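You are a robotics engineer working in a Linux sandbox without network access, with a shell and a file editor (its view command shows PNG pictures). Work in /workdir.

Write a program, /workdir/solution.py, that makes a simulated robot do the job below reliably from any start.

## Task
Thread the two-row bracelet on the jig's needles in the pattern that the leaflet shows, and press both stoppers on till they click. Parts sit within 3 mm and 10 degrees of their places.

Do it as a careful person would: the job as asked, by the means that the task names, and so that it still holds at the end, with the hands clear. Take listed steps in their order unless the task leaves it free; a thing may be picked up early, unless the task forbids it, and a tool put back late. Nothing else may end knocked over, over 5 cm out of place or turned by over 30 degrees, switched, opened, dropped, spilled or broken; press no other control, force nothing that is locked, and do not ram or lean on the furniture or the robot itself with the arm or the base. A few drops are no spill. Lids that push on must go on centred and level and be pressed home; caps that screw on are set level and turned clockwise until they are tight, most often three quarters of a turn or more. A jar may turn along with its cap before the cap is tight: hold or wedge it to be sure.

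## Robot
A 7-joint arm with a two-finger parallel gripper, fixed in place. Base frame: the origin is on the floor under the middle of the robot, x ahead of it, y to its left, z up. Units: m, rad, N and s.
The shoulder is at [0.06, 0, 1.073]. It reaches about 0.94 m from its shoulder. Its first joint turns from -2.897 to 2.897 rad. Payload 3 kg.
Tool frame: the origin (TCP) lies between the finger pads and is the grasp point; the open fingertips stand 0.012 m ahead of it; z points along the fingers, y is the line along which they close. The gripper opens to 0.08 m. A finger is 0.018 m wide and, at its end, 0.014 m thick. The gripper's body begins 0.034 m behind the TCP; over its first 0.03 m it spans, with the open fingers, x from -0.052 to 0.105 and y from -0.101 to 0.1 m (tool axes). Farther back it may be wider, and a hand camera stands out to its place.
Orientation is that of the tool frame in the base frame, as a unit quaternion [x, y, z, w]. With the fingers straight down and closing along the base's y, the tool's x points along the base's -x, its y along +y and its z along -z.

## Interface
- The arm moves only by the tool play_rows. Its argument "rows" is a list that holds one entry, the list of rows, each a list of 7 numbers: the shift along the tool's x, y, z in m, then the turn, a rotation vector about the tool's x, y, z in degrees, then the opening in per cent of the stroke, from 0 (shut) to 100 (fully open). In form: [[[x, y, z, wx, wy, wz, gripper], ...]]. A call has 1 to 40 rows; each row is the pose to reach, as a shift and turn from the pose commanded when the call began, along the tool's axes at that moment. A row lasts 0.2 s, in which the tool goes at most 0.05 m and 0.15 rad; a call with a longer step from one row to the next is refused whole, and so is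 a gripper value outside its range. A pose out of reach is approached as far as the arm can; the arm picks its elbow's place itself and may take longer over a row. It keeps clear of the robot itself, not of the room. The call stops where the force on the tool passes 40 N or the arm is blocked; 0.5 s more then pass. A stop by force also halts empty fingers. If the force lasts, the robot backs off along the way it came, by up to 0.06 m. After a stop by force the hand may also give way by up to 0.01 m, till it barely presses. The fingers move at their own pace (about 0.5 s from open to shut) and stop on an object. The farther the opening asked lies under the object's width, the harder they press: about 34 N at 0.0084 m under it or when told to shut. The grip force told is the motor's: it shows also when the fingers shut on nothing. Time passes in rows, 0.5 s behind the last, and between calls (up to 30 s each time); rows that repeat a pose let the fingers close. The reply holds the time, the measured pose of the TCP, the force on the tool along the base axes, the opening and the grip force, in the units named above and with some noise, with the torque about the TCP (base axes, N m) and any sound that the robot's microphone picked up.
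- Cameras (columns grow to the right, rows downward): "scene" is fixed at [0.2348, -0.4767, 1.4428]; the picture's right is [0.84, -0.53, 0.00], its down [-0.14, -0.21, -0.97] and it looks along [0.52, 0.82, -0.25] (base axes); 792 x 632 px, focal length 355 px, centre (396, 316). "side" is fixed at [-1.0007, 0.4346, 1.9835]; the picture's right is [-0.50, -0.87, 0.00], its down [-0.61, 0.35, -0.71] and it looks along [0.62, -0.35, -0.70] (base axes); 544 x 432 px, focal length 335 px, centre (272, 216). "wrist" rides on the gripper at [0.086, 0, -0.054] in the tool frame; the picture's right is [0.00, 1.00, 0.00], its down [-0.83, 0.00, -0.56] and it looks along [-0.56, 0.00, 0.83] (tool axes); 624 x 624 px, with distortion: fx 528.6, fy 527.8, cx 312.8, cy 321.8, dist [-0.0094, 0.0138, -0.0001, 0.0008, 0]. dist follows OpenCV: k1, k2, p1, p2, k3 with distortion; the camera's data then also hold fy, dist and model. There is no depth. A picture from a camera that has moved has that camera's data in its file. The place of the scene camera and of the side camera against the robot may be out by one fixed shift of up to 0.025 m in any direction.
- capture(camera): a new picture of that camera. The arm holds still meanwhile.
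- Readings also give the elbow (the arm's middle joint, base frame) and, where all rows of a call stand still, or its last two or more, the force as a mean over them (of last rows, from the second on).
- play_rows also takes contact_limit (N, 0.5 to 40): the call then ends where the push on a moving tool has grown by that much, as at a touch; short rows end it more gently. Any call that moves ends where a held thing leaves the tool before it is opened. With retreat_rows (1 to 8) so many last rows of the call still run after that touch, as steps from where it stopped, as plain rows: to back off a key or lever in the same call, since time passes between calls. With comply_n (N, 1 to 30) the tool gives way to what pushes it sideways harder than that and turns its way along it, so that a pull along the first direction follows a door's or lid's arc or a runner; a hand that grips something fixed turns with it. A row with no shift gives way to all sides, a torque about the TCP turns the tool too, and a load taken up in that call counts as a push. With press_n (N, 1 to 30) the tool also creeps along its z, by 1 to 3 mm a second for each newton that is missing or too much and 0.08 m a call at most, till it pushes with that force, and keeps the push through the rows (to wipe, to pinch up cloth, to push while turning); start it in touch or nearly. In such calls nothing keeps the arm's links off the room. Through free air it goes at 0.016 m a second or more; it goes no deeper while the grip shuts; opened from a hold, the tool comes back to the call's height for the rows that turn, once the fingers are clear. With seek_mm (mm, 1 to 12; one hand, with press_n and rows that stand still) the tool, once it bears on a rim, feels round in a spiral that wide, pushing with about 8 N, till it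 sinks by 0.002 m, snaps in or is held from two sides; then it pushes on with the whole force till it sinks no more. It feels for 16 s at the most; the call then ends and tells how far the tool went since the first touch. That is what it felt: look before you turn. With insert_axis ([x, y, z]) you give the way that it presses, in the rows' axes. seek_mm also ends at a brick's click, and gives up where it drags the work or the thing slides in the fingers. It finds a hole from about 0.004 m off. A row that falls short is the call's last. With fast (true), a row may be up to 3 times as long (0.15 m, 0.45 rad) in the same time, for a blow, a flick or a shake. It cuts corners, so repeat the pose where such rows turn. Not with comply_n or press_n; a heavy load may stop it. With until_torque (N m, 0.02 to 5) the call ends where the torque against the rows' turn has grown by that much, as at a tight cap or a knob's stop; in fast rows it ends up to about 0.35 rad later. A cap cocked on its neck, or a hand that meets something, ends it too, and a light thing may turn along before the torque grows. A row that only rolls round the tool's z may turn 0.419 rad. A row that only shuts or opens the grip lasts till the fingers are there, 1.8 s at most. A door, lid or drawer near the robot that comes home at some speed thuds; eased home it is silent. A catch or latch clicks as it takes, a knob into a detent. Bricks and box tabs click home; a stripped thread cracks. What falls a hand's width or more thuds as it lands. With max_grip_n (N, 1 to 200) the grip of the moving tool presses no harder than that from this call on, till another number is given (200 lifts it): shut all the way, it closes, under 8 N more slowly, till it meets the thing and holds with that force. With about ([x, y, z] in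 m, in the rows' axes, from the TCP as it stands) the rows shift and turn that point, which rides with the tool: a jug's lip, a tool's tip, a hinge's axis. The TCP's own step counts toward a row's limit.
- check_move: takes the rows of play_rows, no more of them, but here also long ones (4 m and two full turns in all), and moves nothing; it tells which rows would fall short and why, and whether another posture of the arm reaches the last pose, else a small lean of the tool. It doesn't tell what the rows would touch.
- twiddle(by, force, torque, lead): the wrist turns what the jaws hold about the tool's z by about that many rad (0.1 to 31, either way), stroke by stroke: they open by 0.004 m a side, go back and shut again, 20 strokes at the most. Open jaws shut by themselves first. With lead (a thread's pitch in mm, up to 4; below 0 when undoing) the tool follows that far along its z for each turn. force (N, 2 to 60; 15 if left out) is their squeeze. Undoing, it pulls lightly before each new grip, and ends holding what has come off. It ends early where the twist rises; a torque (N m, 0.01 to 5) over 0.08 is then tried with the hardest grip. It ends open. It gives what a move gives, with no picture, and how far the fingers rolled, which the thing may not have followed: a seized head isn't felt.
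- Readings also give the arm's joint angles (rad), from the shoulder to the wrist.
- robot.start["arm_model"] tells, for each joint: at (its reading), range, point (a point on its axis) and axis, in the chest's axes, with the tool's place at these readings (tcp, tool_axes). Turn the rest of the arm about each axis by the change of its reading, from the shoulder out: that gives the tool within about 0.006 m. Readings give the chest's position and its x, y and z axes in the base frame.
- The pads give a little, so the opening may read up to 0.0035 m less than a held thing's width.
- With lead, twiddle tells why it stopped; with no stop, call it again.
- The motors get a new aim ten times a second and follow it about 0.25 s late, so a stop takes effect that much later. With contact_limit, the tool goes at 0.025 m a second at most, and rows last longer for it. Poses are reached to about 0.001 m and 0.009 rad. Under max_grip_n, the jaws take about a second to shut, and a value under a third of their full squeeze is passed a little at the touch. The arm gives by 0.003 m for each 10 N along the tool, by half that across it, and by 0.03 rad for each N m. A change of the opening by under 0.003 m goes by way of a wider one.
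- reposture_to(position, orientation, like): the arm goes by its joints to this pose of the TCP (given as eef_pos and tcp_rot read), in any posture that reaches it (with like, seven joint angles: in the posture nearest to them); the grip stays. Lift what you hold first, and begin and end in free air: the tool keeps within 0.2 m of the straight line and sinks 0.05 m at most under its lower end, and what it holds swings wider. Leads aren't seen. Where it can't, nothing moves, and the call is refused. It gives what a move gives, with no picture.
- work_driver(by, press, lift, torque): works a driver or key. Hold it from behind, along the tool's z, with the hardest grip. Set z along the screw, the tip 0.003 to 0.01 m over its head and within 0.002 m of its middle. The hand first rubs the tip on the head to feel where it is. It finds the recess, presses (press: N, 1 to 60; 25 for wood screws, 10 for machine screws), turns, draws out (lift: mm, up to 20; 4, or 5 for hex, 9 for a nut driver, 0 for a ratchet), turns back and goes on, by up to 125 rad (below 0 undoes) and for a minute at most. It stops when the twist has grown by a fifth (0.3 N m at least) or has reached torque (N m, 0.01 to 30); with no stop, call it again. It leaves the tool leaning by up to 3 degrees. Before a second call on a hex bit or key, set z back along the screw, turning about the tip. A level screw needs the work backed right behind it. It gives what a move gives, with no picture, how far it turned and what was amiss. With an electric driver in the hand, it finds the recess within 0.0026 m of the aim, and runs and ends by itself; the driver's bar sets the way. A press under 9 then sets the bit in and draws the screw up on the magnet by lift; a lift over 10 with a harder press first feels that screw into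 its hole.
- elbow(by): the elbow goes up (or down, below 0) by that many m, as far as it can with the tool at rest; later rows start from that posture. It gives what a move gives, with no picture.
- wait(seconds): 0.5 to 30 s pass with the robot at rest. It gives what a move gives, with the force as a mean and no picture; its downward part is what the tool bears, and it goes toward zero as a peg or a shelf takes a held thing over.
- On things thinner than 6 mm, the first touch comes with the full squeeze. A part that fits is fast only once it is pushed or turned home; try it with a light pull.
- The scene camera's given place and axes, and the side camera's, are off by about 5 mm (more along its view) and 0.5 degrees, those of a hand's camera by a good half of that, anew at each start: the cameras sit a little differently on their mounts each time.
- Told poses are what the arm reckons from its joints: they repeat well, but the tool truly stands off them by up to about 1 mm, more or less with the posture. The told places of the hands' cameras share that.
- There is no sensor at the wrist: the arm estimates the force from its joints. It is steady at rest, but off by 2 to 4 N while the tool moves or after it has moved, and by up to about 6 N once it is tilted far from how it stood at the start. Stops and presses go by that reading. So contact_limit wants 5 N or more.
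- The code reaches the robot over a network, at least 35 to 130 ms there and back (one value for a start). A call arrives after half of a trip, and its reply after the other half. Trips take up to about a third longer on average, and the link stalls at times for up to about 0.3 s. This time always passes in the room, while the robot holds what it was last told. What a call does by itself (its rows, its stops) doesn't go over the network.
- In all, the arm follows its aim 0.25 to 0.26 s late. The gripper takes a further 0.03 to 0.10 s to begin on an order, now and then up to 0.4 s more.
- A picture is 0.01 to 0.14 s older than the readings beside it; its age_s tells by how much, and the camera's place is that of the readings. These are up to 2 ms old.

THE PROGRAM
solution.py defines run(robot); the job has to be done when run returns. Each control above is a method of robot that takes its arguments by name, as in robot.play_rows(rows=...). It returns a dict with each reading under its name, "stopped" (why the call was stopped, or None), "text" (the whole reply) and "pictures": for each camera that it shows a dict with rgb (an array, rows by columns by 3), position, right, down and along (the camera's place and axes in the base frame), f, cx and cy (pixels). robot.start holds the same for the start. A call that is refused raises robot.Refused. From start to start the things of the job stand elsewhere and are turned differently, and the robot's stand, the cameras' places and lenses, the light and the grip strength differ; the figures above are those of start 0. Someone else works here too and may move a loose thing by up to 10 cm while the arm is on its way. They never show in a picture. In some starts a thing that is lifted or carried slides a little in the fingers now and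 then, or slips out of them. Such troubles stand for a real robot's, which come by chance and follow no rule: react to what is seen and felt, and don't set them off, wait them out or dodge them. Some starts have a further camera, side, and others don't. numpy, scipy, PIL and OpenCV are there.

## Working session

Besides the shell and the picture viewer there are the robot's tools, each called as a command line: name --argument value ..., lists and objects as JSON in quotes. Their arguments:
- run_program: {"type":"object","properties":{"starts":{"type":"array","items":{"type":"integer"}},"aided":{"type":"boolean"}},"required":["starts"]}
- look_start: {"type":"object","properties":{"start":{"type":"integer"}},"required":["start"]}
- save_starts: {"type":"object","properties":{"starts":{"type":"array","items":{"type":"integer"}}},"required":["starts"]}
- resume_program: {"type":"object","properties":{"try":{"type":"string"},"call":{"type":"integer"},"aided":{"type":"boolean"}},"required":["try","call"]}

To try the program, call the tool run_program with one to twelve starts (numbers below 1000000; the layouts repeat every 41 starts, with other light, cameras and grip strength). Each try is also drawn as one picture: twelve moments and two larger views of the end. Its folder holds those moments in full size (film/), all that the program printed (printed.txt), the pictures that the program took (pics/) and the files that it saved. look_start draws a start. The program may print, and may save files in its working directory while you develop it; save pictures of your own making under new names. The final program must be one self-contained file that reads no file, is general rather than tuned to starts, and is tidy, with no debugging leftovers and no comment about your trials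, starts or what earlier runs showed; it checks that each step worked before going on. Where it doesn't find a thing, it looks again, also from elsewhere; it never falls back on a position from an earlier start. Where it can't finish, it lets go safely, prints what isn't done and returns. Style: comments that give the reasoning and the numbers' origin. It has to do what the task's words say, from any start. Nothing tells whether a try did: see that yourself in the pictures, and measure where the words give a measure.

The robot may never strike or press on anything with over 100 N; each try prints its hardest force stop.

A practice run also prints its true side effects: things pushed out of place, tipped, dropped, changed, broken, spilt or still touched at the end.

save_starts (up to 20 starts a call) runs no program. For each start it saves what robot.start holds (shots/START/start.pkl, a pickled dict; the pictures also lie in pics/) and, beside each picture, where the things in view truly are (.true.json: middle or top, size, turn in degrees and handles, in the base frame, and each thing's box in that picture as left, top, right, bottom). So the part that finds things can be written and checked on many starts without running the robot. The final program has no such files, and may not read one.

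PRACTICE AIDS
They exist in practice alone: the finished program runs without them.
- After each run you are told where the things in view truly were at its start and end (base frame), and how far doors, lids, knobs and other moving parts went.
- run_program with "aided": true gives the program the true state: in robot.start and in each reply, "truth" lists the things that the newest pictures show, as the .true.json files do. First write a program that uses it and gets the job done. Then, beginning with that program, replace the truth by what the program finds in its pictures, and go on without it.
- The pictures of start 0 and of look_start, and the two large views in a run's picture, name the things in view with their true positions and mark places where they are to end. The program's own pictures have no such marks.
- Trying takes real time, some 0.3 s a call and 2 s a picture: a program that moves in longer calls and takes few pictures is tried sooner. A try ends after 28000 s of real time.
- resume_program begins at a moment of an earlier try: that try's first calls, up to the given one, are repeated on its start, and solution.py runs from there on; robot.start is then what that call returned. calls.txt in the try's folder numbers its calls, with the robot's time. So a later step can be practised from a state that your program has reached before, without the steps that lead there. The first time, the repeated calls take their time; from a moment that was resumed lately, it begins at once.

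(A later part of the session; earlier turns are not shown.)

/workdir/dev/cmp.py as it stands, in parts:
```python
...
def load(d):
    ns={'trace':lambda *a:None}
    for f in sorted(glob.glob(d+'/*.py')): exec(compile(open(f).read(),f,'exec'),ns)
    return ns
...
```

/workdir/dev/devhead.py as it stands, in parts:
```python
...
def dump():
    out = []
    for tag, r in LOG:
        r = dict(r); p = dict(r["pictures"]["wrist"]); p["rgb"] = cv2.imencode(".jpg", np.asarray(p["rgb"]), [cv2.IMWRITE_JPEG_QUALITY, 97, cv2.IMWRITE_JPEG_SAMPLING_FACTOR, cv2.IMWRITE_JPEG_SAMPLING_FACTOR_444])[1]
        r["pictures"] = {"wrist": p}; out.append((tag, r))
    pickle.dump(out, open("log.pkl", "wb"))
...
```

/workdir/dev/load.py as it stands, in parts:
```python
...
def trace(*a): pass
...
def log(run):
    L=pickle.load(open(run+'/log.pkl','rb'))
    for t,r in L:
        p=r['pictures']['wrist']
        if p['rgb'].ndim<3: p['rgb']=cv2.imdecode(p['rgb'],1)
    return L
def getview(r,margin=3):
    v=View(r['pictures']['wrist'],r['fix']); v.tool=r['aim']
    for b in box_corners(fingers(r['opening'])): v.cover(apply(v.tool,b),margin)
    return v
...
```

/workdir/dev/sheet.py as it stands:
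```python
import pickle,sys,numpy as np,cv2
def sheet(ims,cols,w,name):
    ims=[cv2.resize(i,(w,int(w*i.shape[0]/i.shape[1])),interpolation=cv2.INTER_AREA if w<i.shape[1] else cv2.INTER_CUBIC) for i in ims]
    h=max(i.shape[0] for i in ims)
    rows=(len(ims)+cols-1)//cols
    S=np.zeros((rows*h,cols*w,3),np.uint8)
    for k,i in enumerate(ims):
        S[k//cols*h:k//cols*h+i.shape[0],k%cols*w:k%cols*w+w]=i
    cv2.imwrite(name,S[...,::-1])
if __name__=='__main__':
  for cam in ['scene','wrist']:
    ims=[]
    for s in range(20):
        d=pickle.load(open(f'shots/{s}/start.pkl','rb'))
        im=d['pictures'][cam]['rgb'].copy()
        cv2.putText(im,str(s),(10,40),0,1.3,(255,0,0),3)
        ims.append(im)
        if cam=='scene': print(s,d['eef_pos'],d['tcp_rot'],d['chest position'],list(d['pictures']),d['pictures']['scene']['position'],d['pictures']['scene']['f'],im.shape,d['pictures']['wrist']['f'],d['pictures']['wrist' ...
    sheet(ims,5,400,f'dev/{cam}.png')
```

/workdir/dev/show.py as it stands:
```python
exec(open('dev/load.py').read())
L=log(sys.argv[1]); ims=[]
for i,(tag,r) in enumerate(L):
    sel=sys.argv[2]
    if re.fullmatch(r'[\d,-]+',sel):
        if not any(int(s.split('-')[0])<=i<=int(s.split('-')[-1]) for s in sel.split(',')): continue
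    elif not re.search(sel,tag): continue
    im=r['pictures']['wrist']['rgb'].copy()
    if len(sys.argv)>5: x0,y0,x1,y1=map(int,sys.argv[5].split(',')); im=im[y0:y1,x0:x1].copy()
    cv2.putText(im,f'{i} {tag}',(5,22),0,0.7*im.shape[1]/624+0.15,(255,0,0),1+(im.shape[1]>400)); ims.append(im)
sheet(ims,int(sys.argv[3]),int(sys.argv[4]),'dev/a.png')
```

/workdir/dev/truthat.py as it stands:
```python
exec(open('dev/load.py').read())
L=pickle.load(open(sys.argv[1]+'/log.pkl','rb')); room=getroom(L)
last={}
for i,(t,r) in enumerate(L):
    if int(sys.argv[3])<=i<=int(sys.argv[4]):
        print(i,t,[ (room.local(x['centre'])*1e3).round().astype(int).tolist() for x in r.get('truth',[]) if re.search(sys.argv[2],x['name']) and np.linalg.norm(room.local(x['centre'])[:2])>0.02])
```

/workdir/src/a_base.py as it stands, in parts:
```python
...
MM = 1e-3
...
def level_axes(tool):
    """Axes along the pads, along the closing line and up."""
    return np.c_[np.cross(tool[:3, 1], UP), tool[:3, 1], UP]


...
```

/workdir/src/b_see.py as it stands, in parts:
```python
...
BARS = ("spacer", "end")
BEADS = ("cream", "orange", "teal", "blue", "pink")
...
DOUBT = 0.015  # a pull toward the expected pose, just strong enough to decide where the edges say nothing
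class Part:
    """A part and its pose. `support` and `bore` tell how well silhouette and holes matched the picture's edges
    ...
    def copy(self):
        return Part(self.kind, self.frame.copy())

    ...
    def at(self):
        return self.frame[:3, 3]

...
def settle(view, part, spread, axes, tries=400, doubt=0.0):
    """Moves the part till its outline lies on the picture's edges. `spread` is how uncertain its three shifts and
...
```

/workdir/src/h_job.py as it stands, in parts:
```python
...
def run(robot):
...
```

```bash
cd /workdir; cat > dev/shutfit.py <<'EOF'
exec(open('dev/load.py').read())
from multiprocessing import Pool
def one(run):
    rows=[]
    try: L=log(run)
    except Exception: return rows
    tr=open(run+'/trace.txt').read().split('\n')
    for i,(t,r) in enumerate(L):
        if not t.endswith('_shut') or 'truth' not in r or 'held' not in r: continue
        k=[n for n,l in enumerate(tr) if l.startswith(f'  look {i} ')][0]
        m=re.search(r'moved \[(.*?)\] (\S+) (\S+)',tr[k+1]); mv=np.array(m.group(1).split(),float)*MM
        miss=any(l.startswith('MISS') for l in tr[k+2:k+14])
        plan=[l for l in tr[:k] if l.startswith('plan ')][-1]; endwise='w=39' in plan
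        v=getview(r,0); ax=level_axes(v.tool); kind=t[:-5]
        p=Part(kind,v.tool@r['held']); old=p.at.copy(); p.at[:]-=ax@mv
        c=[np.array(x['centre']) for x in r['truth'] if np.linalg.norm(np.array(x['centre'])-old)<0.011]
        true=(c[0]-p.at)@ax if c else np.full(3,np.nan)
        if kind in BARS:
            y=0.08*endwise
            opts=[([2.5*MM,.3*MM,0,0,0,y],0),([2.5*MM,.3*MM,1*MM,0,0,y],DOUBT),([2.5*MM,.3*MM,1*MM,0,0.04,y],DOUBT),([2.5*MM,.3*MM,.6*MM,0,0.03,y],DOUBT)]
        else:
            y=.3*MM*(kind in BEADS)
            opts=[([1.5*MM,y,1.5*MM,0,0,0],DOUBT),([1*MM,y,2*MM,0,0,0],DOUBT),([2*MM,y,2*MM,0,0,0],DOUBT),([2*MM,y,2*MM,0,0,0],0.05)]
        res=[mv]+[(settle(v,p.copy(),s,ax,doubt=d).at-p.at)@ax for s,d in opts]
        rows.append((run[5:],i,kind,miss,true*1e3,np.array(res)*1e3))
    return rows
with Pool(2) as p: rows=sum(p.map(one,sys.argv[1:],1),[])
pickle.dump(rows,open('dev/shutfit.pkl','wb'))
for name,kinds in (('bars',BARS),('beads',BEADS),('stopper',['stopper'])):
    R=[r for r in rows if r[2] in kinds]; T=[r for r in R if np.isfinite(r[4][0])]
    e=np.array([r[5][:,0]-r[4][0] for r in T]); ez=np.array([r[5][:,2]-r[4][2] for r in T])
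    print(name,len(R),len(T),'along mean',e.mean(0),'rms',np.sqrt((e**2).mean(0)),'n>1.5',(abs(e)>1.5).sum(0),'z rms',np.sqrt((ez**2).mean(0)))
    d=np.array([r[5][:,0]-r[5][0,0] for r in R]); print('   vs old: mean',d.mean(0),'sd',d.std(0))
    for r in R:
        if r[3] or abs(r[5][:,0]-r[5][0,0]).max()>1.2: print('  ',r[0],r[1],r[2],'MISS'*r[3],'true',r[4][[0,2]],'along',r[5][:,0],'up',r[5][:,2])
EOF
time OMP_NUM_THREADS=1 python dev/shutfit.py runs/02[6-9]_* runs/03*
```

```text
bars 255 233 along mean [ 0.09  0.11 -0.18  0.28  0.22] rms [0.73 0.72 0.84 0.84 0.76] n>1.5 [10 10 13 15 11] z rms [0.71 0.71 0.86 0.72 0.71]
   vs old: mean [ 0.    0.02 -0.28  0.18  0.12] sd [0.   0.28 0.55 0.57 0.45]
   026_start19 115 spacer  true [ 3.29 -0.21] along [2.73 2.73 0.74 2.64 2.64] up [0.   0.   1.31 0.16 0.15]
   027_start0 57 spacer  true [0.69 0.13] along [ 0.91  0.89 -0.52  0.86  0.87] up [-0.   -0.    1.   -0.01  0.  ]
   027_start19 103 spacer  true [ 0.49 -0.08] along [0.44 0.37 1.76 2.14 1.89] up [-0.   -0.   -0.57 -0.73 -0.64]
   027_start3 37 end  true [2.81 0.77] along [4.41 4.34 1.71 5.44 4.83] up [ 0.    0.    1.45 -0.59 -0.24]
   027_start7 21 end  true [-1.24  1.  ] along [ 0.12  0.13 -1.15 -0.23 -0.31] up [0.   0.   0.88 0.36 0.4 ]
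   028_start4 77 spacer MISS true [-1.63  2.86] along [ 0.02  0.01  0.31 -0.3   0.32] up [ 0.    0.   -0.77  0.91 -0.28]
   028_start7 178 end  true [-1.11  0.35] along [-0.14 -0.13 -2.38 -2.08 -1.94] up [-0.   -0.    0.81  0.78  0.75]
   030_start44 34 spacer  true [-0.39  0.32] along [0.15 0.15 0.31 1.38 0.87] up [ 0.    0.   -0.13 -0.77 -0.44]
   030_start44 49 spacer  true [-0.55  0.43] along [-0.18 -0.18  0.55  1.7   0.6 ] up [-0.   -0.   -0.57 -1.38 -0.55]
   030_start50 91 spacer MISS true [-0.52 -0.41] along [3.12 3.09 3.77 1.61 1.85] up [ 0.    0.   -0.48  0.76  0.62]
   031_start56 34 spacer  true [1.09 0.36] along [0.01 0.01 0.02 1.24 0.95] up [-0.   -0.   -0.01 -0.89 -0.67]
   031_start57 49 spacer  true [ 1.1  -0.22] along [0.72 0.71 0.93 2.25 2.04] up [ 0.    0.   -0.12 -0.86 -0.75]
   031_start57 91 spacer  true [-1.25 -0.38] along [-1.64 -1.64 -0.65  0.11 -0.66] up [ 0.    0.   -0.37 -0.62 -0.34]
   031_start59 98 spacer  true [ 0.29 -0.19] along [ 0.25  0.25 -0.46  1.57  1.21] up [ 0.    0.    0.46 -0.85 -0.58]
   031_start60 105 spacer  true [0.08 0.35] along [ 0.    0.   -0.09  2.33  1.83] up [ 0.    0.    0.05 -1.28 -1.01]
   031_start61 49 spacer  true [-1.23 -1.27] along [ 0.4   0.4  -0.92  0.48  0.41] up [ 0.    0.    0.95 -0.01  0.02]
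   031_start61 77 spacer MISS true [5.16 0.07] along [2.4  6.9  3.78 5.   5.64] up [-0.   -0.    2.39  1.6   1.16]
   031_start62 89 spacer MISS true [ 0.72 -0.26] along [0.51 0.51 0.54 0.63 0.59] up [-0.   -0.   -0.03 -0.07 -0.06]
   031_start62 118 end  true [nan nan] along [ 0.82  0.82 -1.12  1.11  1.2 ] up [-0.   -0.    1.51  0.18  0.13]
   031_start65 91 spacer  true [ 0.47 -0.67] along [ 0.76  0.9  -1.04 -1.11 -0.86] up [ 0.   -0.    0.7   0.73  0.62]
beads 500 472 along mean [-0.18 -0.36 -0.35 -0.39 -0.28] rms [0.67 1.61 1.46 1.71 1.47] n>1.5 [ 17 207 173 233 173] z rms [0.71 1.15 1.09 1.21 1.07]
   vs old: mean [ 0.   -0.12 -0.11 -0.14 -0.05] sd [0.   1.5  1.31 1.64 1.34]
   026_start0 25 teal  true [0.99 0.76] along [-0.    1.4   1.23  1.44  1.34] up [ 0.44 -0.4  -0.3  -0.43 -0.37]
   026_start0 30 cream  true [1.04 0.77] along [-0.   -1.35 -1.33 -1.37 -1.32] up [0.23 1.14 1.13 1.15 1.12]
   026_start0 43 cream  true [1.11 1.07] along [ 0.   -0.63 -1.26 -1.26 -0.56] up [0.27 1.33 2.71 2.71 1.22]
   026_start0 55 cream  true [0.42 0.92] along [-0.   -1.77 -1.76 -1.88 -1.73] up [-0.93  2.62  2.62  2.81  2.55]
   026_start0 60 orange  true [1.13 0.64] along [0.   1.44 1.32 1.46 1.29] up [ 0.09 -0.78 -0.7  -0.8  -0.69]
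   026_start0 70 orange  true [0.09 0.84] along [-0.    1.33  1.15  1.39  1.21] up [ 0.25 -0.58 -0.47 -0.62 -0.51]
   026_start0 75 teal  true [0.51 0.73] along [0.   1.27 1.17 1.31 1.14] up [ 0.26 -0.57 -0.5  -0.58 -0.47]
   026_start0 80 teal  true [-0.07  0.4 ] along [0.   1.29 1.12 1.37 1.25] up [ 0.33 -0.51 -0.39 -0.55 -0.49]
   026_start0 85 orange  true [0.27 0.68] along [-0.    1.84  1.81  1.88  1.75] up [ 0.09 -0.92 -0.9  -0.94 -0.85]
   026_start0 99 orange  true [0.22 0.62] along [0.   1.32 1.28 1.36 1.23] up [ 0.22 -0.66 -0.63 -0.68 -0.59]
   026_start19 26 teal  true [nan nan] along [0.   1.87 1.57 2.01 1.63] up [ 0.18 -1.05 -0.82 -1.16 -0.87]
   026_start19 47 cream  true [1.06 0.91] along [-0.   -2.03 -2.   -2.06 -1.96] up [0.14 1.53 1.52 1.55 1.5 ]
   026_start19 52 orange  true [1.51 0.43] along [0.   1.67 1.37 1.74 1.34] up [ 0.13 -0.95 -0.76 -1.   -0.74]
   026_start19 70 orange  true [0.84 0.43] along [0.   1.39 1.22 1.45 1.19] up [ 0.19 -0.77 -0.64 -0.8  -0.62]
   026_start19 75 teal  true [0.74 0.69] along [0.   1.56 1.42 1.64 1.43] up [ 0.5  -0.55 -0.45 -0.6  -0.46]
   026_start19 80 teal  true [0.59 0.42] along [0.   1.86 1.68 1.98 1.61] up [ 0.08 -1.12 -0.97 -1.21 -0.93]
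   026_start19 85 orange  true [0.92 0.37] along [-0.    1.68  1.58  1.8   1.57] up [ 0.22 -0.88 -0.79 -0.96 -0.79]
   026_start19 95 orange  true [0.47 0.49] along [-0.    1.69  1.42  1.86  1.37] up [-0.02 -1.08 -0.91 -1.19 -0.87]
   026_start19 100 cream  true [1.23 0.8 ] along [-0.   -1.87 -1.7  -1.93 -1.68] up [0.13 1.44 1.36 1.46 1.35]
   026_start19 103 cream  true [-0.24  1.2 ] along [ 0.   -1.72 -1.47 -1.91 -1.42] up [0.07 1.24 1.08 1.37 1.04]
   026_start24 38 teal  true [-0.01 -0.34] along [-0.    1.35  1.3   1.45  1.3 ] up [ 0.28 -0.64 -0.6  -0.72 -0.6 ]
   026_start24 43 cream  true [ 0.2  -0.08] along [-0.   -1.32 -1.22 -1.32 -1.04] up [0.19 1.27 1.2  1.27 1.04]
   026_start24 53 cream  true [ 0.52 -0.18] along [ 0.   -1.43 -1.22 -1.44 -1.19] up [0.26 1.24 1.07 1.24 1.05]
   026_start24 56 cream  true [ 1.62 -0.41] along [ 0.   -1.06 -0.95 -1.21 -0.96] up [0.11 0.88 0.81 0.97 0.81]
   026_start24 71 orange  true [ 2.12 -0.57] along [-0.    1.71  1.6   1.81  1.59] up [ 0.6  -0.38 -0.3  -0.46 -0.29]
   026_start24 76 teal  true [ 1.27 -0.56] along [-0.    1.09 -1.2  -1.32  1.01] up [ 0.22 -0.47  0.89  0.97 -0.42]
   026_start24 96 orange  true [-0.14 -0.5 ] along [0.   1.86 1.85 1.92 1.86] up [ 0.16 -0.86 -0.85 -0.9  -0.85]
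   026_start24 101 cream  true [ 0.51 -0.5 ] along [-0.   -1.43 -1.38 -1.5  -1.32] up [0.37 1.34 1.3  1.39 1.27]
   026_start24 111 cream  true [ 1.29 -0.59] along [ 0.   -1.62 -1.55 -1.69 -1.53] up [0.24 0.73 0.7  0.76 0.7 ]
   026_start3 27 teal  true [nan nan] along [0.   1.33 1.2  1.46 1.19] up [ 0.16 -0.64 -0.56 -0.72 -0.56]
   026_start3 30 teal  true [0.13 0.46] along [0.   1.85 1.48 1.91 1.52] up [ 0.21 -0.74 -0.49 -0.8  -0.5 ]
   026_start3 35 cream  true [0.03 0.39] along [ 0.   -1.59 -1.49 -1.65 -1.38] up [0.15 1.14 1.06 1.18 0.98]
   026_start3 38 cream  true [0.02 0.56] along [ 0.   -1.62 -1.46 -1.68 -1.42] up [0.33 1.37 1.27 1.41 1.24]
   026_start3 48 cream  true [-0.26  0.81] along [-0.   -1.67 -1.61 -1.82 -1.58] up [0.21 1.39 1.35 1.51 1.33]
   026_start3 51 cream  true [-0.61  0.91] along [-0.   -1.27 -1.23 -1.34 -1.2 ] up [0.55 1.91 1.85 1.99 1.8 ]
   026_start3 74 orange  true [0.23 0.06] along [ 0.   -1.87 -1.76 -2.17 -1.76] up [0.2  1.2  1.14 1.4  1.13]
   026_start3 79 teal  true [nan nan] along [0.   1.37 1.37 1.45 1.32] up [ 0.13 -0.69 -0.69 -0.73 -0.66]
   026_start3 84 teal  true [-0.43  0.24] along [ 0.    0.43  0.35 -2.56  0.35] up [ 0.26 -0.02  0.03  1.63  0.04]
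   026_start3 89 orange  true [0.18 0.02] along [0.   1.9  1.67 1.95 1.69] up [ 0.3  -0.81 -0.65 -0.85 -0.68]
   026_start7 26 teal  true [-1.12  0.03] along [-0.    0.74  0.66 -2.48  0.7 ] up [ 0.09 -0.41 -0.36  1.34 -0.39]
   026_start7 29 teal  true [-0.85  0.86] along [-0.    1.25  1.21  1.34  1.23] up [ 0.25 -0.47 -0.44 -0.52 -0.45]
   026_start7 35 cream  true [-0.6   1.33] along [ 0.   -1.54 -1.47 -1.78 -1.41] up [0.14 1.01 0.96 1.18 0.91]
   026_start7 45 cream  true [-0.31  1.36] along [-0.   -1.23 -1.1  -1.28 -1.07] up [0.17 0.93 0.84 0.96 0.82]
   026_start7 50 orange  true [-0.97  1.04] along [0.   1.34 1.17 1.31 1.19] up [ 0.15 -0.63 -0.52 -0.61 -0.54]
   026_start7 70 teal  true [-0.48  0.71] along [-0.   -2.35 -2.18 -2.43 -2.19] up [-0.02  1.27  1.15  1.34  1.16]
   026_start7 75 orange  true [-0.3   1.34] along [-0.   -2.95 -0.9  -3.08 -0.83] up [0.33 1.94 0.83 2.02 0.79]
   026_start7 95 orange  true [-0.72  1.25] along [-0.    1.45  1.38  1.49  1.4 ] up [ 0.31 -0.64 -0.61 -0.66 -0.62]
   026_start9 26 teal  true [-0.26  0.53] along [ 0.   -1.52  1.4  -1.51  1.31] up [ 0.16  1.03 -0.65  1.03 -0.6 ]
   026_start9 33 cream  true [0.17 0.78] along [ 0.   -1.85 -1.71 -1.89 -1.78] up [0.61 1.61 1.51 1.64 1.56]
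   026_start9 46 cream  true [0.71 0.92] along [-0.   -2.09 -1.99 -2.18 -1.99] up [0.63 1.79 1.72 1.86 1.71]
   026_start9 51 orange  true [0.42 0.16] along [ 0.   -2.24 -2.11 -2.34 -2.11] up [0.13 1.52 1.44 1.6  1.44]
   026_start9 54 orange  true [0.11 0.17] along [ 0.   -2.15 -1.98 -2.26 -1.99] up [0.34 1.55 1.45 1.64 1.46]
   026_start9 74 teal  true [0.19 0.16] along [ 0.   -1.2  -1.17 -1.27 -1.15] up [0.1  0.82 0.8  0.87 0.79]
   026_start9 77 teal  true [-0.13  0.37] along [ 0.   -1.87 -1.64 -2.03 -1.63] up [0.22 1.01 0.88 1.09 0.88]
   026_start9 101 orange  true [ 0.3  -0.54] along [ 0.   -1.66 -1.59 -1.67 -1.54] up [0.12 1.05 1.   1.06 0.97]
   026_start9 113 orange  true [-0.13  0.41] along [-0.   -2.03 -1.9  -2.07 -1.9 ] up [0.2  1.36 1.27 1.39 1.28]
   026_start9 118 cream  true [0.4  0.59] along [-0.   -2.24 -2.17 -2.29 -2.15] up [-0.22  1.63  1.59  1.67  1.57]
   026_start9 143 teal  true [-0.33  0.42] along [ 0.   -1.52 -1.48 -1.57 -1.46] up [0.13 0.94 0.92 0.97 0.9 ]
   026_start9 154 teal  true [0.14 0.57] along [-0.   -2.04 -1.93 -2.14 -1.78] up [0.15 1.29 1.23 1.35 1.12]
   027_start0 25 teal  true [0.45 0.4 ] along [-0.    1.39  1.28  1.45  1.27] up [ 0.26 -0.59 -0.53 -0.63 -0.52]
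   027_start0 31 teal  true [1.07 0.2 ] along [0.   2.04 1.86 2.11 1.82] up [ 0.   -1.22 -1.1  -1.27 -1.07]
   027_start0 36 cream  true [0.78 0.77] along [-0.   -1.65 -1.27 -1.75 -1.29] up [0.2  1.36 1.07 1.44 1.09]
   027_start0 47 cream  true [0.01 0.65] along [ 0.   -1.37 -1.18 -1.55 -1.21] up [0.22 0.99 0.88 1.1  0.9 ]
   027_start0 62 orange  true [-0.26  0.45] along [0.   1.11 1.02 1.22 1.  ] up [ 0.24 -0.48 -0.42 -0.54 -0.41]
   027_start0 68 teal  true [0.07 0.58] along [-0.   -2.22  0.83 -2.36 -2.03] up [-0.06  1.18 -0.54  1.27  1.04]
   027_start0 71 teal  true [0.91 0.41] along [ 0.   -1.57 -1.29 -1.63 -1.18] up [-0.48  1.92  1.62  1.99  1.51]
   027_start0 83 teal  true [0.81 0.32] along [0.   1.69 1.58 1.78 1.62] up [ 0.41 -0.6  -0.53 -0.66 -0.55]
   027_start0 91 orange  true [0.45 0.69] along [0.   1.55 1.31 1.56 1.39] up [ 0.25 -0.66 -0.51 -0.66 -0.55]
   027_start0 104 orange  true [0.24 0.73] along [-0.   -2.09 -2.02 -2.15 -2.03] up [0.24 1.39 1.35 1.43 1.36]
   027_start0 114 orange  true [-0.14  0.52] along [ 0.   -2.29 -2.08 -2.31 -2.03] up [0.02 1.24 1.12 1.26 1.09]
   027_start0 132 cream  true [0.14 0.4 ] along [-0.   -1.85 -1.81 -1.96 -1.8 ] up [0.17 2.03 1.97 2.15 1.96]
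   027_start0 137 teal  true [0.41 0.48] along [0.   1.4  1.39 1.49 1.22] up [-0.07 -1.2  -1.2  -1.28 -1.05]
   027_start19 26 teal  true [nan nan] along [-0.    1.85  1.69  1.94  1.68] up [ 0.27 -1.06 -0.92 -1.12 -0.93]
   027_start19 31 cream  true [1.13 0.82] along [-0.   -1.98 -1.88 -2.16 -0.71] up [0.56 2.19 2.1  2.33 1.06]
   027_start19 41 cream  true [0.95 0.58] along [-0.   -2.12 -1.91 -2.11 -1.75] up [0.18 1.56 1.46 1.56 1.38]
   027_start19 46 orange  true [ 0.63 -0.03] along [-0.    1.3   1.27  1.47  1.26] up [-0.48 -1.32 -1.3  -1.44 -1.29]
   027_start19 59 orange  true [0.9  0.17] along [-0.    1.92  1.65  2.01  1.61] up [ 0.22 -1.   -0.81 -1.05 -0.79]
   027_start19 64 teal  true [ 0.77 -0.03] along [0.   2.3  1.93 2.55 1.88] up [ 0.2  -1.3  -1.06 -1.49 -1.02]
   027_start19 69 teal  true [1.2  0.36] along [-0.    2.24  1.64  2.32  1.64] up [ 0.16 -1.27 -0.84 -1.33 -0.84]
   027_start19 86 orange  true [0.83 0.3 ] along [-0.    1.84  1.49  1.88  1.37] up [ 0.28 -0.87 -0.64 -0.89 -0.55]
   027_start19 91 cream  true [0.29 0.94] along [-0.   -1.32 -1.21 -1.43 -1.22] up [0.13 1.01 0.93 1.08 0.94]
   027_start19 118 cream  true [1.06 0.2 ] along [ 0.   -1.91 -1.74 -2.04 -1.76] up [0.23 1.18 1.09 1.24 1.1 ]
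   027_start19 123 teal  true [1.43 0.37] along [-0.    1.76  1.52  1.96  1.53] up [ 0.32 -0.83 -0.65 -0.96 -0.66]
   027_start19 133 teal  true [0.94 0.58] along [ 0.   -1.37 -0.04 -1.45 -1.17] up [0.3  1.05 0.32 1.1  0.9 ]
   027_start24 24 teal  true [-0.28 -1.64] along [0.   1.48 1.43 1.57 1.42] up [-0.02 -1.04 -1.01 -1.1  -0.99]
   027_start24 27 teal  true [ 0.92 -1.67] along [ 0.    1.31 -0.67  1.3   1.27] up [0.9  0.18 1.35 0.18 0.2 ]
   027_start24 45 cream  true [-0.34 -1.57] along [-0.   -1.81 -1.74 -1.84 -1.71] up [0.18 1.5  1.46 1.53 1.43]
   027_start24 65 teal  true [ 0.79 -1.66] along [ 0.   -1.4  -1.2  -1.4  -1.21] up [0.02 0.84 0.69 0.84 0.69]
   027_start24 94 orange  true [-0.42 -1.78] along [-0.   -1.48 -1.38 -1.56 -1.38] up [0.07 0.98 0.92 1.04 0.91]
   027_start24 102 cream  true [ 1.44 -2.04] along [ 0.   -1.92 -1.71 -1.94 -1.82] up [0.1  0.71 0.64 0.73 0.68]
   027_start24 119 cream  true [-0.73 -2.14] along [-0.   -1.23 -1.29 -1.34 -1.2 ] up [-0.47  1.64  1.71  1.76  1.59]
   027_start24 124 teal  true [ 0.59 -2.02] along [0.   1.7  1.38 1.77 1.6 ] up [ 0.06 -1.1  -0.87 -1.14 -1.03]
   027_start24 134 teal  true [ 0.03 -1.9 ] along [0.   1.52 1.43 1.66 1.29] up [ 0.21 -0.85 -0.78 -0.95 -0.7 ]
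   027_start3 63 teal  true [nan nan] along [-0.    1.35  1.24  1.43  1.25] up [ 0.16 -0.69 -0.62 -0.73 -0.63]
   027_start3 68 cream  true [-0.18  0.55] along [-0.   -1.43 -1.29 -1.48 -1.31] up [0.05 1.07 0.98 1.12 1.  ]
   027_start3 78 cream  true [-0.1   0.36] along [-0.   -1.46 -1.32 -1.46 -1.33] up [0.24 1.11 1.01 1.11 1.01]
   027_start3 99 orange  true [-0.22  0.22] along [0.   1.32 1.23 1.35 1.2 ] up [ 0.15 -0.67 -0.6  -0.68 -0.58]
   027_start3 104 teal  true [0.2  0.44] along [-0.    2.21  1.91  2.44  1.94] up [ 0.31 -0.81 -0.61 -0.95 -0.62]
   027_start3 113 orange  true [-0.46  0.25] along [ 0.   -2.07 -1.93 -2.15  0.73] up [ 0.16  1.32  1.2   1.4  -0.28]
   027_start3 125 orange  true [-0.42  0.26] along [-0.   -1.65 -1.55 -1.94 -1.54] up [0.21 1.16 1.09 1.34 1.07]
   027_start3 130 cream  true [ 0.03 -0.53] along [ 0.   -1.47 -1.42 -1.6  -1.39] up [0.09 1.   0.97 1.08 0.95]
   027_start7 31 cream  true [-0.84  1.1 ] along [ 0.   -2.43 -2.27 -2.46 -2.21] up [0.1  1.5  1.42 1.53 1.38]
   027_start7 34 cream  true [-0.15  1.66] along [ 0.   -1.28 -1.23 -1.41 -1.18] up [0.11 0.84 0.8  0.95 0.77]
   027_start7 44 cream  true [-0.17  1.65] along [ 0.   -1.4  -1.34 -1.47 -1.32] up [0.14 1.1  1.06 1.15 1.02]
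   027_start7 59 orange  true [-0.78  1.22] along [-0.    1.29  1.25  1.37  1.22] up [ 0.21 -0.54 -0.54 -0.6  -0.5 ]
   027_start7 64 teal  true [-0.23  0.91] along [-0.    1.26  1.16  1.24  1.05] up [-0.04 -0.76 -0.7  -0.75 -0.63]
   027_start7 84 orange  true [-1.6   1.43] along [ 0.    2.18 -0.96  2.32  1.96] up [ 1.07 -0.29  1.34 -0.33 -0.24]
   027_start7 94 orange  true [-0.3  -0.19] along [-0.   -2.04 -1.86 -2.13 -1.76] up [-0.04  1.12  1.02  1.19  0.94]
   027_start7 99 cream  true [-0.64  0.18] along [ 0.   -2.39 -2.34 -2.48 -2.34] up [0.   1.33 1.29 1.38 1.28]
   028_start10 24 teal  true [nan nan] along [0.   1.96 1.82 2.04 1.82] up [ 0.17 -0.9  -0.81 -0.96 -0.8 ]
< truncated lines 135-258 >
... 1.23] up [ 0.07  0.87 -0.63  0.82 -0.7 ]
   030_start51 54 orange  true [-0.07 -1.36] along [-0.   -1.9  -1.78 -1.95 -1.79] up [0.22 1.23 1.15 1.26 1.15]
   030_start51 59 teal  true [-0.61 -1.64] along [ 0.   -1.3  -1.31 -1.39  1.23] up [ 0.36  0.94  0.92  0.97 -0.45]
   030_start51 64 teal  true [ 0.3 -1.2] along [-0.   -1.18 -1.21 -1.22 -1.18] up [-0.08  0.57  0.59  0.6   0.57]
   030_start51 84 cream  true [-0.77 -1.16] along [-0.   -2.15 -2.06 -2.15 -2.03] up [0.21 1.4  1.33 1.4  1.32]
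   030_start51 94 cream  true [-0.15 -1.86] along [ 0.   -1.51 -1.42 -1.61 -1.41] up [0.03 0.95 0.9  1.02 0.89]
   030_start52 24 teal  true [nan nan] along [0.   1.38 1.33 1.5  1.35] up [ 0.16 -0.66 -0.62 -0.74 -0.64]
   030_start52 29 cream  true [-0.77  0.38] along [ 0.   -1.62 -1.57 -1.65 -1.35] up [0.19 1.44 1.4  1.46 1.21]
   030_start52 39 cream  true [-0.75  0.08] along [-0.   -1.83 -1.64 -1.85 -1.57] up [0.15 1.54 1.41 1.54 1.36]
   030_start52 46 orange  true [-0.76  0.1 ] along [ 0.   -0.11 -0.16 -2.72 -0.1 ] up [0.13 0.22 0.25 1.73 0.2 ]
   030_start52 56 orange  true [-0.38 -0.27] along [ 0.   -1.78 -1.59 -1.83 -1.56] up [-0.6   1.42  1.26  1.45  1.23]
   030_start52 61 teal  true [0.37 0.2 ] along [ 0.   -1.65 -1.53 -1.68 -1.51] up [0.26 1.22 1.15 1.24 1.13]
   030_start52 88 orange  true [-0.82  0.28] along [0.   1.58 1.38 1.63 1.28] up [ 0.27 -0.66 -0.54 -0.69 -0.48]
   030_start52 93 cream  true [0.16 0.3 ] along [-0.   -1.32 -1.32 -1.34 -1.27] up [0.31 1.3  1.3  1.32 1.27]
   030_start52 103 cream  true [-1.05 -0.61] along [ 0.   -1.39 -1.31 -1.49 -1.31] up [-0.13  0.85  0.81  0.93  0.82]
   030_start52 110 teal  true [ 0.33 -0.15] along [-0.   -1.31 -1.28 -1.43 -1.22] up [0.38 1.11 1.08 1.19 1.05]
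   030_start53 24 teal  true [ 0.47 -0.44] along [-0.    1.53  1.35  1.74  1.35] up [ 0.11 -0.93 -0.81 -1.07 -0.81]
   030_start53 29 cream  true [0.78 0.47] along [ 0.   -1.35 -1.31 -1.55 -1.11] up [0.31 1.4  1.36 1.57 1.18]
   030_start53 44 orange  true [ 0.02 -0.16] along [0.   1.27 1.17 1.38 1.18] up [ 0.23 -0.6  -0.52 -0.67 -0.53]
   030_start53 54 orange  true [0.63 0.26] along [-0.    1.57  1.17  1.6   1.19] up [ 0.24 -0.84 -0.57 -0.86 -0.58]
   030_start53 71 orange  true [ 0.09 -0.11] along [-0.    1.58  1.39  1.64  1.4 ] up [ 0.09 -0.94 -0.79 -0.99 -0.81]
   030_start53 81 orange  true [ 0.51 -0.09] along [-0.    1.15  1.14  1.22  1.04] up [-0.01 -1.04 -1.02 -1.11 -0.92]
   030_start53 86 cream  true [-0.12 -0.39] along [-0.   -1.76 -1.66 -1.83 -1.56] up [-0.48  1.71  1.63  1.78  1.54]
   030_start53 110 cream  true [0.12 0.28] along [-0.   -1.36 -1.29 -1.43 -1.23] up [0.06 1.21 1.16 1.27 1.11]
   031_start54 25 teal  true [ 0.96 -0.29] along [ 0.   -2.23 -2.14 -2.32 -2.14] up [0.17 1.44 1.38 1.49 1.38]
   031_start54 30 cream  true [0.84 0.6 ] along [ 0.   -1.47 -1.38 -1.52 -1.32] up [0.06 1.07 1.01 1.1  0.96]
   031_start54 40 cream  true [-0.25  0.48] along [ 0.   -1.48 -1.36 -1.54 -1.4 ] up [0.19 1.13 1.04 1.17 1.07]
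   031_start54 45 orange  true [0.81 0.19] along [ 0.    1.06  0.99 -1.77  1.06] up [ 0.15 -0.43 -0.39  1.1  -0.43]
   031_start54 60 teal  true [-0.23 -0.2 ] along [ 0.   -1.62 -1.55 -1.6  -1.53] up [-0.14  0.67  0.62  0.65  0.61]
   031_start54 73 orange  true [0.99 0.08] along [-0.   -1.62 -1.5  -1.74 -1.47] up [0.26 1.11 1.03 1.17 1.02]
   031_start54 88 cream  true [-0.14 -0.18] along [-0.   -2.3  -2.17 -2.35 -2.21] up [-0.42  0.83  0.79  0.84  0.8 ]
   031_start55 24 teal  true [-0.08  0.44] along [ 0.   -1.44 -1.36  1.69  1.47] up [ 0.2   1.01  0.95 -0.9  -0.77]
   031_start55 29 cream  true [0.5  0.77] along [ 0.   -1.91 -1.86 -1.97 -1.82] up [0.42 1.7  1.66 1.73 1.64]
   031_start55 39 cream  true [0.11 0.35] along [-0.   -2.12 -1.98 -2.26 -1.99] up [0.27 1.75 1.64 1.84 1.65]
   031_start55 44 orange  true [0.65 0.27] along [0.   1.27 1.23 1.36 1.22] up [ 0.3  -0.6  -0.57 -0.65 -0.56]
   031_start55 54 orange  true [0.6  0.56] along [-0.    2.01  1.83  2.05  1.82] up [ 0.04 -1.07 -0.94 -1.1  -0.95]
   031_start55 59 teal  true [0.71 0.3 ] along [0.   1.19 1.11 1.27 1.15] up [ 0.2  -0.58 -0.52 -0.62 -0.55]
   031_start55 64 teal  true [ 0.04 -0.26] along [ 0.   -2.33 -2.2  -2.4  -2.12] up [0.22 1.58 1.5  1.62 1.45]
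   031_start55 69 orange  true [0.6  0.46] along [0.   1.7  0.88 1.82 0.84] up [ 0.19 -0.58 -0.21 -0.64 -0.19]
   031_start55 84 cream  true [0.18 0.72] along [ 0.   -1.15 -1.15 -1.21 -1.08] up [0.16 1.08 1.09 1.13 1.03]
   031_start55 94 cream  true [-0.25  1.14] along [ 0.   -2.52 -2.4  -2.61 -2.35] up [-0.08  2.67  2.58  2.75  2.54]
   031_start55 99 teal  true [nan nan] along [-0.    1.2   1.11 -2.01  1.09] up [ 0.13 -0.62 -0.56  1.25 -0.54]
   031_start56 29 cream  true [-0.29  0.32] along [-0.   -2.39 -2.38 -2.46 -2.31] up [0.16 1.58 1.57 1.63 1.52]
   031_start56 39 cream  true [-0.86  1.1 ] along [-0.   -2.28 -2.14 -2.36 -2.14] up [0.03 1.29 1.18 1.34 1.19]
   031_start56 59 teal  true [0.56 0.3 ] along [-0.   -1.7  -1.71 -1.78 -1.66] up [0.1  1.05 1.06 1.12 1.03]
   031_start56 86 cream  true [0.04 0.96] along [-0.   -2.01 -1.93 -2.1  -1.95] up [0.32 1.35 1.3  1.42 1.31]
   031_start57 29 cream  true [0.43 0.11] along [-0.   -1.4  -1.06 -1.49 -1.04] up [0.03 0.9  0.65 0.96 0.63]
   031_start57 39 cream  true [0.79 0.48] along [-0.   -1.55 -1.27 -1.6  -1.19] up [0.1  1.31 1.05 1.34 1.  ]
   031_start57 44 orange  true [0.48 0.43] along [0.   1.76 1.38 1.93 1.55] up [ 0.64 -0.43 -0.17 -0.53 -0.29]
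   031_start57 59 teal  true [0.04 0.37] along [0.   1.32 1.23 1.34 1.16] up [ 0.15 -0.6  -0.55 -0.63 -0.5 ]
   031_start57 64 teal  true [0.83 0.19] along [-0.    1.38  1.21  1.41  1.25] up [ 0.22 -0.58 -0.47 -0.6  -0.5 ]
   031_start57 69 orange  true [0.84 0.31] along [-0.    1.84  1.64  1.95  1.67] up [ 0.09 -1.04 -0.89 -1.11 -0.91]
   031_start57 81 orange  true [-0.09  0.37] along [ 0.   -1.23 -1.2  -1.65 -1.19] up [0.07 0.74 0.73 0.95 0.73]
   031_start57 86 cream  true [0.16 0.61] along [ 0.   -1.5  -0.27 -1.48 -0.3 ] up [0.29 1.35 0.45 1.35 0.46]
   031_start57 96 cream  true [0.12 1.03] along [-0.    0.66  0.63 -2.55  0.61] up [0.29 0.14 0.15 1.16 0.15]
   031_start57 101 teal  true [ 0.87 -0.78] along [0.   2.14 1.29 2.02 1.99] up [ 0.02 -0.93 -0.52 -0.86 -0.85]
   031_start58 26 teal  true [0.11 0.11] along [-0.    1.41  1.32  1.41  1.35] up [ 0.34 -0.61 -0.53 -0.6  -0.55]
   031_start58 31 cream  true [0.03 0.42] along [-0.   -2.13 -2.01 -2.21 -1.96] up [0.16 1.67 1.59 1.74 1.54]
   031_start58 41 cream  true [-0.68  0.28] along [-0.   -2.42 -2.27 -2.6  -2.11] up [0.24 1.83 1.73 1.94 1.6 ]
   031_start58 46 orange  true [-0.48  0.11] along [0.   1.39 1.3  1.42 1.39] up [ 0.41 -0.5  -0.42 -0.52 -0.51]
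   031_start58 56 orange  true [0.3  0.22] along [-0.    1.15  1.07  1.25  1.11] up [ 0.18 -0.57 -0.52 -0.64 -0.55]
   031_start58 66 teal  true [-0.3  0.3] along [0.   1.2  1.11 1.33 1.14] up [ 0.39 -0.4  -0.33 -0.49 -0.36]
   031_start58 81 orange  true [-0.59  0.41] along [-0.    2.06  1.63  2.82  1.57] up [ 0.48 -0.51 -0.43 -0.64 -0.41]
   031_start58 86 cream  true [-0.03  0.53] along [-0.   -2.28 -2.22 -2.51 -2.15] up [0.26 1.63 1.59 1.77 1.55]
   031_start58 96 cream  true [-0.19  0.2 ] along [-0.   -2.16 -2.04 -2.22 -2.06] up [-0.24  1.13  1.08  1.16  1.09]
   031_start58 102 teal  true [nan nan] along [-0.    0.8   0.74  3.7   3.22] up [ 0.21  0.66  0.67 -0.4  -0.26]
   031_start59 25 teal  true [-0.36  0.42] along [ 0.   -0.89 -0.7  -0.98 -1.67] up [0.31 0.82 0.72 0.87 1.13]
   031_start59 30 cream  true [0.12 0.81] along [ 0.   -1.55 -1.5  -1.63 -1.54] up [0.11 1.16 1.12 1.21 1.15]
   031_start59 41 cream  true [-0.5   0.83] along [ 0.   -1.22 -1.15 -1.26 -1.1 ] up [0.11 0.94 0.88 0.96 0.85]
   031_start59 46 orange  true [-0.15  0.26] along [-0.    1.58  1.48  1.71  1.56] up [ 0.07 -0.79 -0.73 -0.88 -0.78]
   031_start59 61 teal  true [0.27 0.41] along [-0.   -1.26 -1.27 -1.29 -1.27] up [-0.    0.58  0.59  0.6   0.58]
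   031_start59 71 orange  true [-0.19 -0.79] along [-0.    1.53  1.44  1.57  1.42] up [ 0.08 -0.84 -0.78 -0.86 -0.77]
   031_start59 86 cream  true [-0.01  0.01] along [ 0.   -1.94 -1.84 -1.98 -1.84] up [0.1  0.91 0.86 0.92 0.86]
   031_start59 103 cream  true [ 0.04 -0.2 ] along [-0.   -2.42 -2.34 -2.44 -2.33] up [0.17 0.75 0.72 0.76 0.71]
   031_start59 108 teal  true [0.29 0.61] along [-0.   -2.1  -0.23 -2.25 -0.18] up [0.19 1.38 0.36 1.48 0.34]
   031_start60 33 cream  true [0.85 1.13] along [ 0.   -1.28 -1.17 -1.69 -1.18] up [0.04 1.03 0.95 1.37 0.95]
   031_start60 43 cream  true [0.72 0.6 ] along [ 0.   -1.77 -1.56 -1.85 -1.55] up [0.29 1.07 0.97 1.1  0.97]
   031_start60 48 orange  true [0.69 0.72] along [0.   1.33 1.26 1.35 1.26] up [ 0.06 -0.8  -0.75 -0.81 -0.77]
   031_start60 58 orange  true [0.49 0.92] along [0.   1.31 1.23 1.38 1.22] up [ 0.22 -0.61 -0.55 -0.66 -0.54]
   031_start60 63 teal  true [0.2 0.9] along [0.   1.73 1.67 1.93 1.68] up [ 0.25 -0.83 -0.78 -0.99 -0.79]
   031_start60 68 teal  true [0.81 0.83] along [0.   2.18 1.73 2.2  1.7 ] up [ 0.35 -1.05 -0.75 -1.06 -0.72]
   031_start60 83 orange  true [0.58 0.96] along [0.   1.39 1.26 1.43 1.31] up [ 0.19 -0.67 -0.58 -0.69 -0.62]
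   031_start60 88 cream  true [0.69 1.21] along [-0.   -2.08 -1.88 -2.23 -1.79] up [0.23 1.74 1.59 1.83 1.52]
   031_start60 110 cream  true [-0.02  0.82] along [-0.   -1.95 -1.74 -2.   -1.77] up [-0.19  1.11  1.    1.13  1.02]
   031_start60 115 teal  true [-0.04  1.17] along [0.   1.12 0.99 1.25 1.08] up [ 0.56 -0.13 -0.05 -0.21 -0.11]
   031_start61 24 teal  true [ 0.12 -0.63] along [-0.    1.35  1.12  1.36  1.05] up [ 0.17 -0.71 -0.55 -0.7  -0.51]
   031_start61 29 cream  true [ 0.41 -0.63] along [-0.   -2.3  -2.16 -2.3  -2.15] up [0.2  1.57 1.47 1.57 1.46]
   031_start61 39 cream  true [ 1.12 -0.65] along [ 0.   -1.74 -1.64 -1.81 -1.62] up [0.17 1.17 1.11 1.22 1.09]
   031_start61 44 orange  true [ 0.33 -0.64] along [0.   1.69 1.49 1.86 1.46] up [ 0.25 -0.76 -0.63 -0.88 -0.61]
   031_start61 54 orange  true [ 0.82 -0.74] along [0.   1.48 1.38 1.54 1.31] up [ 0.04 -0.84 -0.78 -0.87 -0.74]
   031_start61 64 teal MISS true [nan nan] along [-0.    1.92  1.52  3.87  1.82] up [1.8  1.01 1.08 0.11 1.05]
   031_start61 101 cream  true [ 1.43 -0.9 ] along [ 0.   -1.41 -1.29 -1.44 -1.29] up [0.06 0.97 0.89 1.   0.89]
   031_start61 140 cream  true [ 1.2  -0.29] along [-0.   -1.18 -1.18 -1.27 -1.13] up [0.39 1.21 1.2  1.28 1.18]
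   031_start62 24 teal  true [-0.62  0.15] along [-0.    1.34  1.33  1.4   1.27] up [ 0.21 -0.7  -0.69 -0.75 -0.65]
   031_start62 29 cream  true [-0.03  0.53] along [-0.   -1.31 -1.17 -1.42 -1.17] up [0.09 1.15 1.03 1.24 1.03]
   031_start62 39 cream  true [-0.29  0.47] along [-0.   -1.75 -1.64 -1.79 -1.66] up [0.16 1.38 1.28 1.4  1.29]
   031_start62 44 orange  true [-0.49  0.04] along [0.   1.73 1.42 1.8  1.36] up [ 0.18 -1.01 -0.76 -1.06 -0.72]
   031_start62 59 teal  true [-0.1   0.12] along [0.   1.56 1.27 1.57 1.23] up [ 0.19 -0.89 -0.65 -0.9  -0.61]
   031_start62 79 orange  true [-0.32  0.02] along [0.   1.26 0.99 1.24 1.08] up [ 0.28 -0.42 -0.28 -0.41 -0.32]
   031_start62 84 cream  true [0.06 0.63] along [-0.   -1.8  -1.68 -1.79 -1.61] up [0.22 1.64 1.56 1.63 1.5 ]
   031_start62 108 cream  true [-0.3  -0.05] along [-0.   -2.63 -2.48 -2.66 -2.44] up [0.23 1.77 1.66 1.79 1.62]
   031_start62 113 teal  true [nan nan] along [-0.   -1.84 -0.56 -1.99 -1.67] up [0.22 1.02 0.5  1.1  0.94]
   031_start63 24 teal  true [0.43 0.29] along [-0.    1.47  1.39  1.48  1.39] up [ 0.25 -0.76 -0.71 -0.77 -0.71]
   031_start63 31 cream  true [ 0.07 -0.08] along [ 0.   -1.73 -1.69 -1.82 -1.68] up [-0.06  1.1   1.08  1.15  1.07]
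   031_start63 41 cream  true [ 0.47 -0.39] along [ 0.   -1.92 -1.89 -1.96 -1.83] up [0.19 2.29 2.25 2.34 2.19]
   031_start63 46 orange  true [-0.08  0.32] along [ 0.   -1.91 -1.8  -2.07 -1.73] up [0.28 1.41 1.34 1.53 1.29]
   031_start63 61 teal  true [0.62 0.05] along [-0.    1.65  1.18  1.67  1.38] up [ 0.17 -0.87 -0.59 -0.88 -0.69]
   031_start63 66 teal  true [0.36 0.07] along [-0.    1.45  1.3   1.54  1.35] up [ 0.16 -0.52 -0.44 -0.56 -0.47]
   031_start63 86 cream  true [0.28 0.57] along [-0.   -1.43 -1.33 -1.51 -1.25] up [0.07 1.13 1.06 1.18 0.99]
   031_start63 114 cream  true [-0.7  -0.02] along [-0.   -2.16 -2.   -2.26 -2.05] up [0.23 0.79 0.72 0.82 0.75]
   031_start63 121 teal  true [-0.19  0.41] along [-0.   -1.27 -1.23 -1.25 -1.23] up [0.23 1.18 1.12 1.16 1.13]
   031_start65 24 teal  true [ 0.05 -0.59] along [-0.    1.36  1.22  1.57  1.24] up [ 0.21 -0.58 -0.5  -0.72 -0.51]
   031_start65 29 cream  true [0.38 0.2 ] along [-0.   -1.66 -1.58 -1.67 -1.47] up [0.26 1.28 1.23 1.29 1.13]
   031_start65 39 cream  true [ 0.75 -0.57] along [-0.   -1.71 -1.48 -1.83 -1.5 ] up [0.03 1.12 0.98 1.19 0.99]
   031_start65 44 orange  true [ 0.99 -0.6 ] along [-0.    1.08  1.08  1.28  1.11] up [ 0.18 -0.44 -0.44 -0.56 -0.45]
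   031_start65 54 orange  true [ 0.57 -0.55] along [-0.    1.62  1.39  1.76  1.46] up [ 0.13 -0.78 -0.65 -0.86 -0.68]
   031_start65 61 teal  true [ 0.09 -0.69] along [ 0.   -1.44 -1.37 -1.43 -1.38] up [0.09 0.83 0.8  0.83 0.8 ]
   031_start65 66 teal  true [nan nan] along [-0.    1.27  1.07  1.32  0.99] up [ 0.18 -0.57 -0.43 -0.6  -0.39]
   031_start65 71 orange  true [-0.53 -0.66] along [ 0.   -2.52  0.01 -2.55 -2.33] up [0.1  1.43 0.09 1.44 1.31]
   031_start65 81 orange  true [ 1.08 -0.47] along [ 0.   -1.34 -1.28 -1.37 -1.32] up [0.21 0.94 0.91 0.96 0.93]
   031_start65 101 teal  true [0.21 0.14] along [-0.    2.96 -0.75  4.94  0.48] up [ 0.03 -0.63  1.33 -1.18  0.92]
stopper 69 21 along mean [-0.25 -0.15 -0.25 -0.16 -0.21] rms [0.45 0.64 0.54 0.66 0.52] n>1.5 [0 0 0 1 0] z rms [0.39 0.36 0.42 0.36 0.41]
   vs old: mean [0.   0.18 0.06 0.19 0.12] sd [0.   0.96 0.72 1.08 0.72]
   026_start9 169 stopper  true [nan nan] along [ 0.    4.22 -0.02  4.35  0.14] up [ 0.92 -3.64  0.94 -3.79  0.73]
   027_start19 151 stopper  true [nan nan] along [-0.    4.36  3.83  5.2   4.07] up [ 1.24 -0.07  0.08 -0.42  0.  ]
   028_start20 149 stopper  true [nan nan] along [-0.   -1.07 -1.07 -1.2  -1.05] up [0.62 1.55 1.54 1.67 1.53]
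   029_start41 122 stopper MISS true [nan nan] along [-0.    1.62  1.37  1.7   1.45] up [ 1.01 -0.01  0.15 -0.05  0.09]
   029_start49 110 stopper MISS true [nan nan] along [-0.    0.4   0.4   0.4   0.46] up [1.18 0.9  0.89 0.9  0.85]
   030_start50 118 stopper  true [nan nan] along [0.   2.68 2.53 3.28 2.4 ] up [ 1.08 -2.03 -1.85 -2.77 -1.68]
   030_start52 126 stopper  true [nan nan] along [ 0.   -1.23 -1.11 -1.36 -1.13] up [2.23 2.69 2.65 2.74 2.65]
   031_start54 118 stopper  true [nan nan] along [0.   1.68 1.57 2.37 1.5 ] up [-0.02 -1.74 -1.62 -2.45 -1.56]
   031_start61 160 stopper MISS true [nan nan] along [0.   0.07 0.07 0.07 0.17] up [1.89 1.86 1.85 1.86 1.8 ]
   031_start63 136 stopper  true [0.57 0.33] along [0.   2.06 0.04 2.2  0.17] up [1.43 0.12 1.41 0.03 1.32]
real	0m35.620s
user	1m4.403s
sys	0m4.634s
```

```bash
cd /workdir; awk '/look 10[5-9]/{f=1} /look 140/{f=0} f' runs/031_start61/trace.txt | grep -v '^  play\| sur \|^toppled' | cut -c1-150 | head -40; python dev/truthat.py runs/031_start61 cream 108 120 | cut -c1-150; python dev/show.py runs/031_start61 108,111,114,115,118,121,132,138 4 400
```

```text
  look 105 spacer_down [0.194, 0.204, -0.257, 2.944, -0.251, 0.4, -0.124]
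down [-0.   -0.36  0.36] 0.91
  look 106 spacer_shut [0.194, 0.206, -0.257, 2.944, -0.251, 0.4, -0.124]
shut [-4.49  0.59 11.58] moved [ 0.08 -0.23 -0.  ] 0.94 0.66
carry [ -40. -150.   48.]
  look 107 above [0.407, 0.058, 0.042, 2.335, 0.19, 1.138, 0.34]
above [ 0.1  -0.   -0.23] 3.3
  look 108 spacer_front [0.407, -0.382, 0.19, 2.815, -0.155, 0.492, 0.731]
placed spacer -0.4 0.84 0.14
RESURVEY cream
new cream [-118.6    72.39    7.43] 0.67 0.96
lost cream [-119.63   71.95    7.43]
RESURVEY cream
new cream [-118.99   72.2     7.43] 0.79 0.96
lost cream [-118.99   72.2     7.43]
RESURVEY cream
new cream [-119.26   72.41    7.43] 0.8 0.97
lost cream [-119.26   72.41    7.43]
RESURVEY cream
new cream [-118.78   72.25    7.43] 0.69 0.96
lost cream [-119.57   72.07    7.43]
new cream [-109.52   66.82    9.12] 0.61 0.0
FETCH cream [-109.52   66.82    9.12] yaw=20 pitch=0 skew=0 w=17 aside=0.0 lift=0 slack=6.0 gap=31.8 body=34 reach=85 cost=0.1
  look 137 cream_look [1.119, -0.01, -0.305, 2.78, -0.01, 0.375, -1.096]
lost cream [-109.52   66.82    9.12]
new cream [-119.05   70.85    7.43] 0.5 0.97
seen False [-109.52   66.82    9.12] 0.61 0.0 False
FETCH cream [-119.05   70.85    7.43] yaw=10 pitch=0 skew=0 w=17 aside=0.0 lift=0 slack=6.0 gap=40.5 body=25 reach=82 cost=0.1
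  look 138 cream_look [1.119, -0.021, -0.279, 2.794, -0.031, 0.368, -0.88]
seen True [-119.07   70.53    7.43] 0.59 0.97 True
plan yaw=10 pitch=0 skew=0 w=17 aside=0.0 lift=0 slack=6.0 gap=40.8 body=25 reach=82 cost=0.1
  look 139 cream_down [0.967, 0.358, -0.054, 2.723, 0.279, 0.063, -1.103]
down [ 0.   -0.31 -0.32] 0.81
108 spacer_front [[-118, 72, 6]]
109 sur [[-118, 72, 6]]
110 sur [[-118, 72, 6]]
111 sur [[-118, 72, 6]]
112 sur [[-118, 72, 6]]
113 sur [[-118, 72, 6]]
114 sur [[-118, 72, 6]]
115 sur [[-118, 72, 6]]
116 sur [[-118, 72, 6]]
117 sur [[-118, 72, 6]]
118 sur [[-118, 72, 6]]
119 sur [[-118, 72, 6]]
120 sur [[-118, 72, 6]]
```

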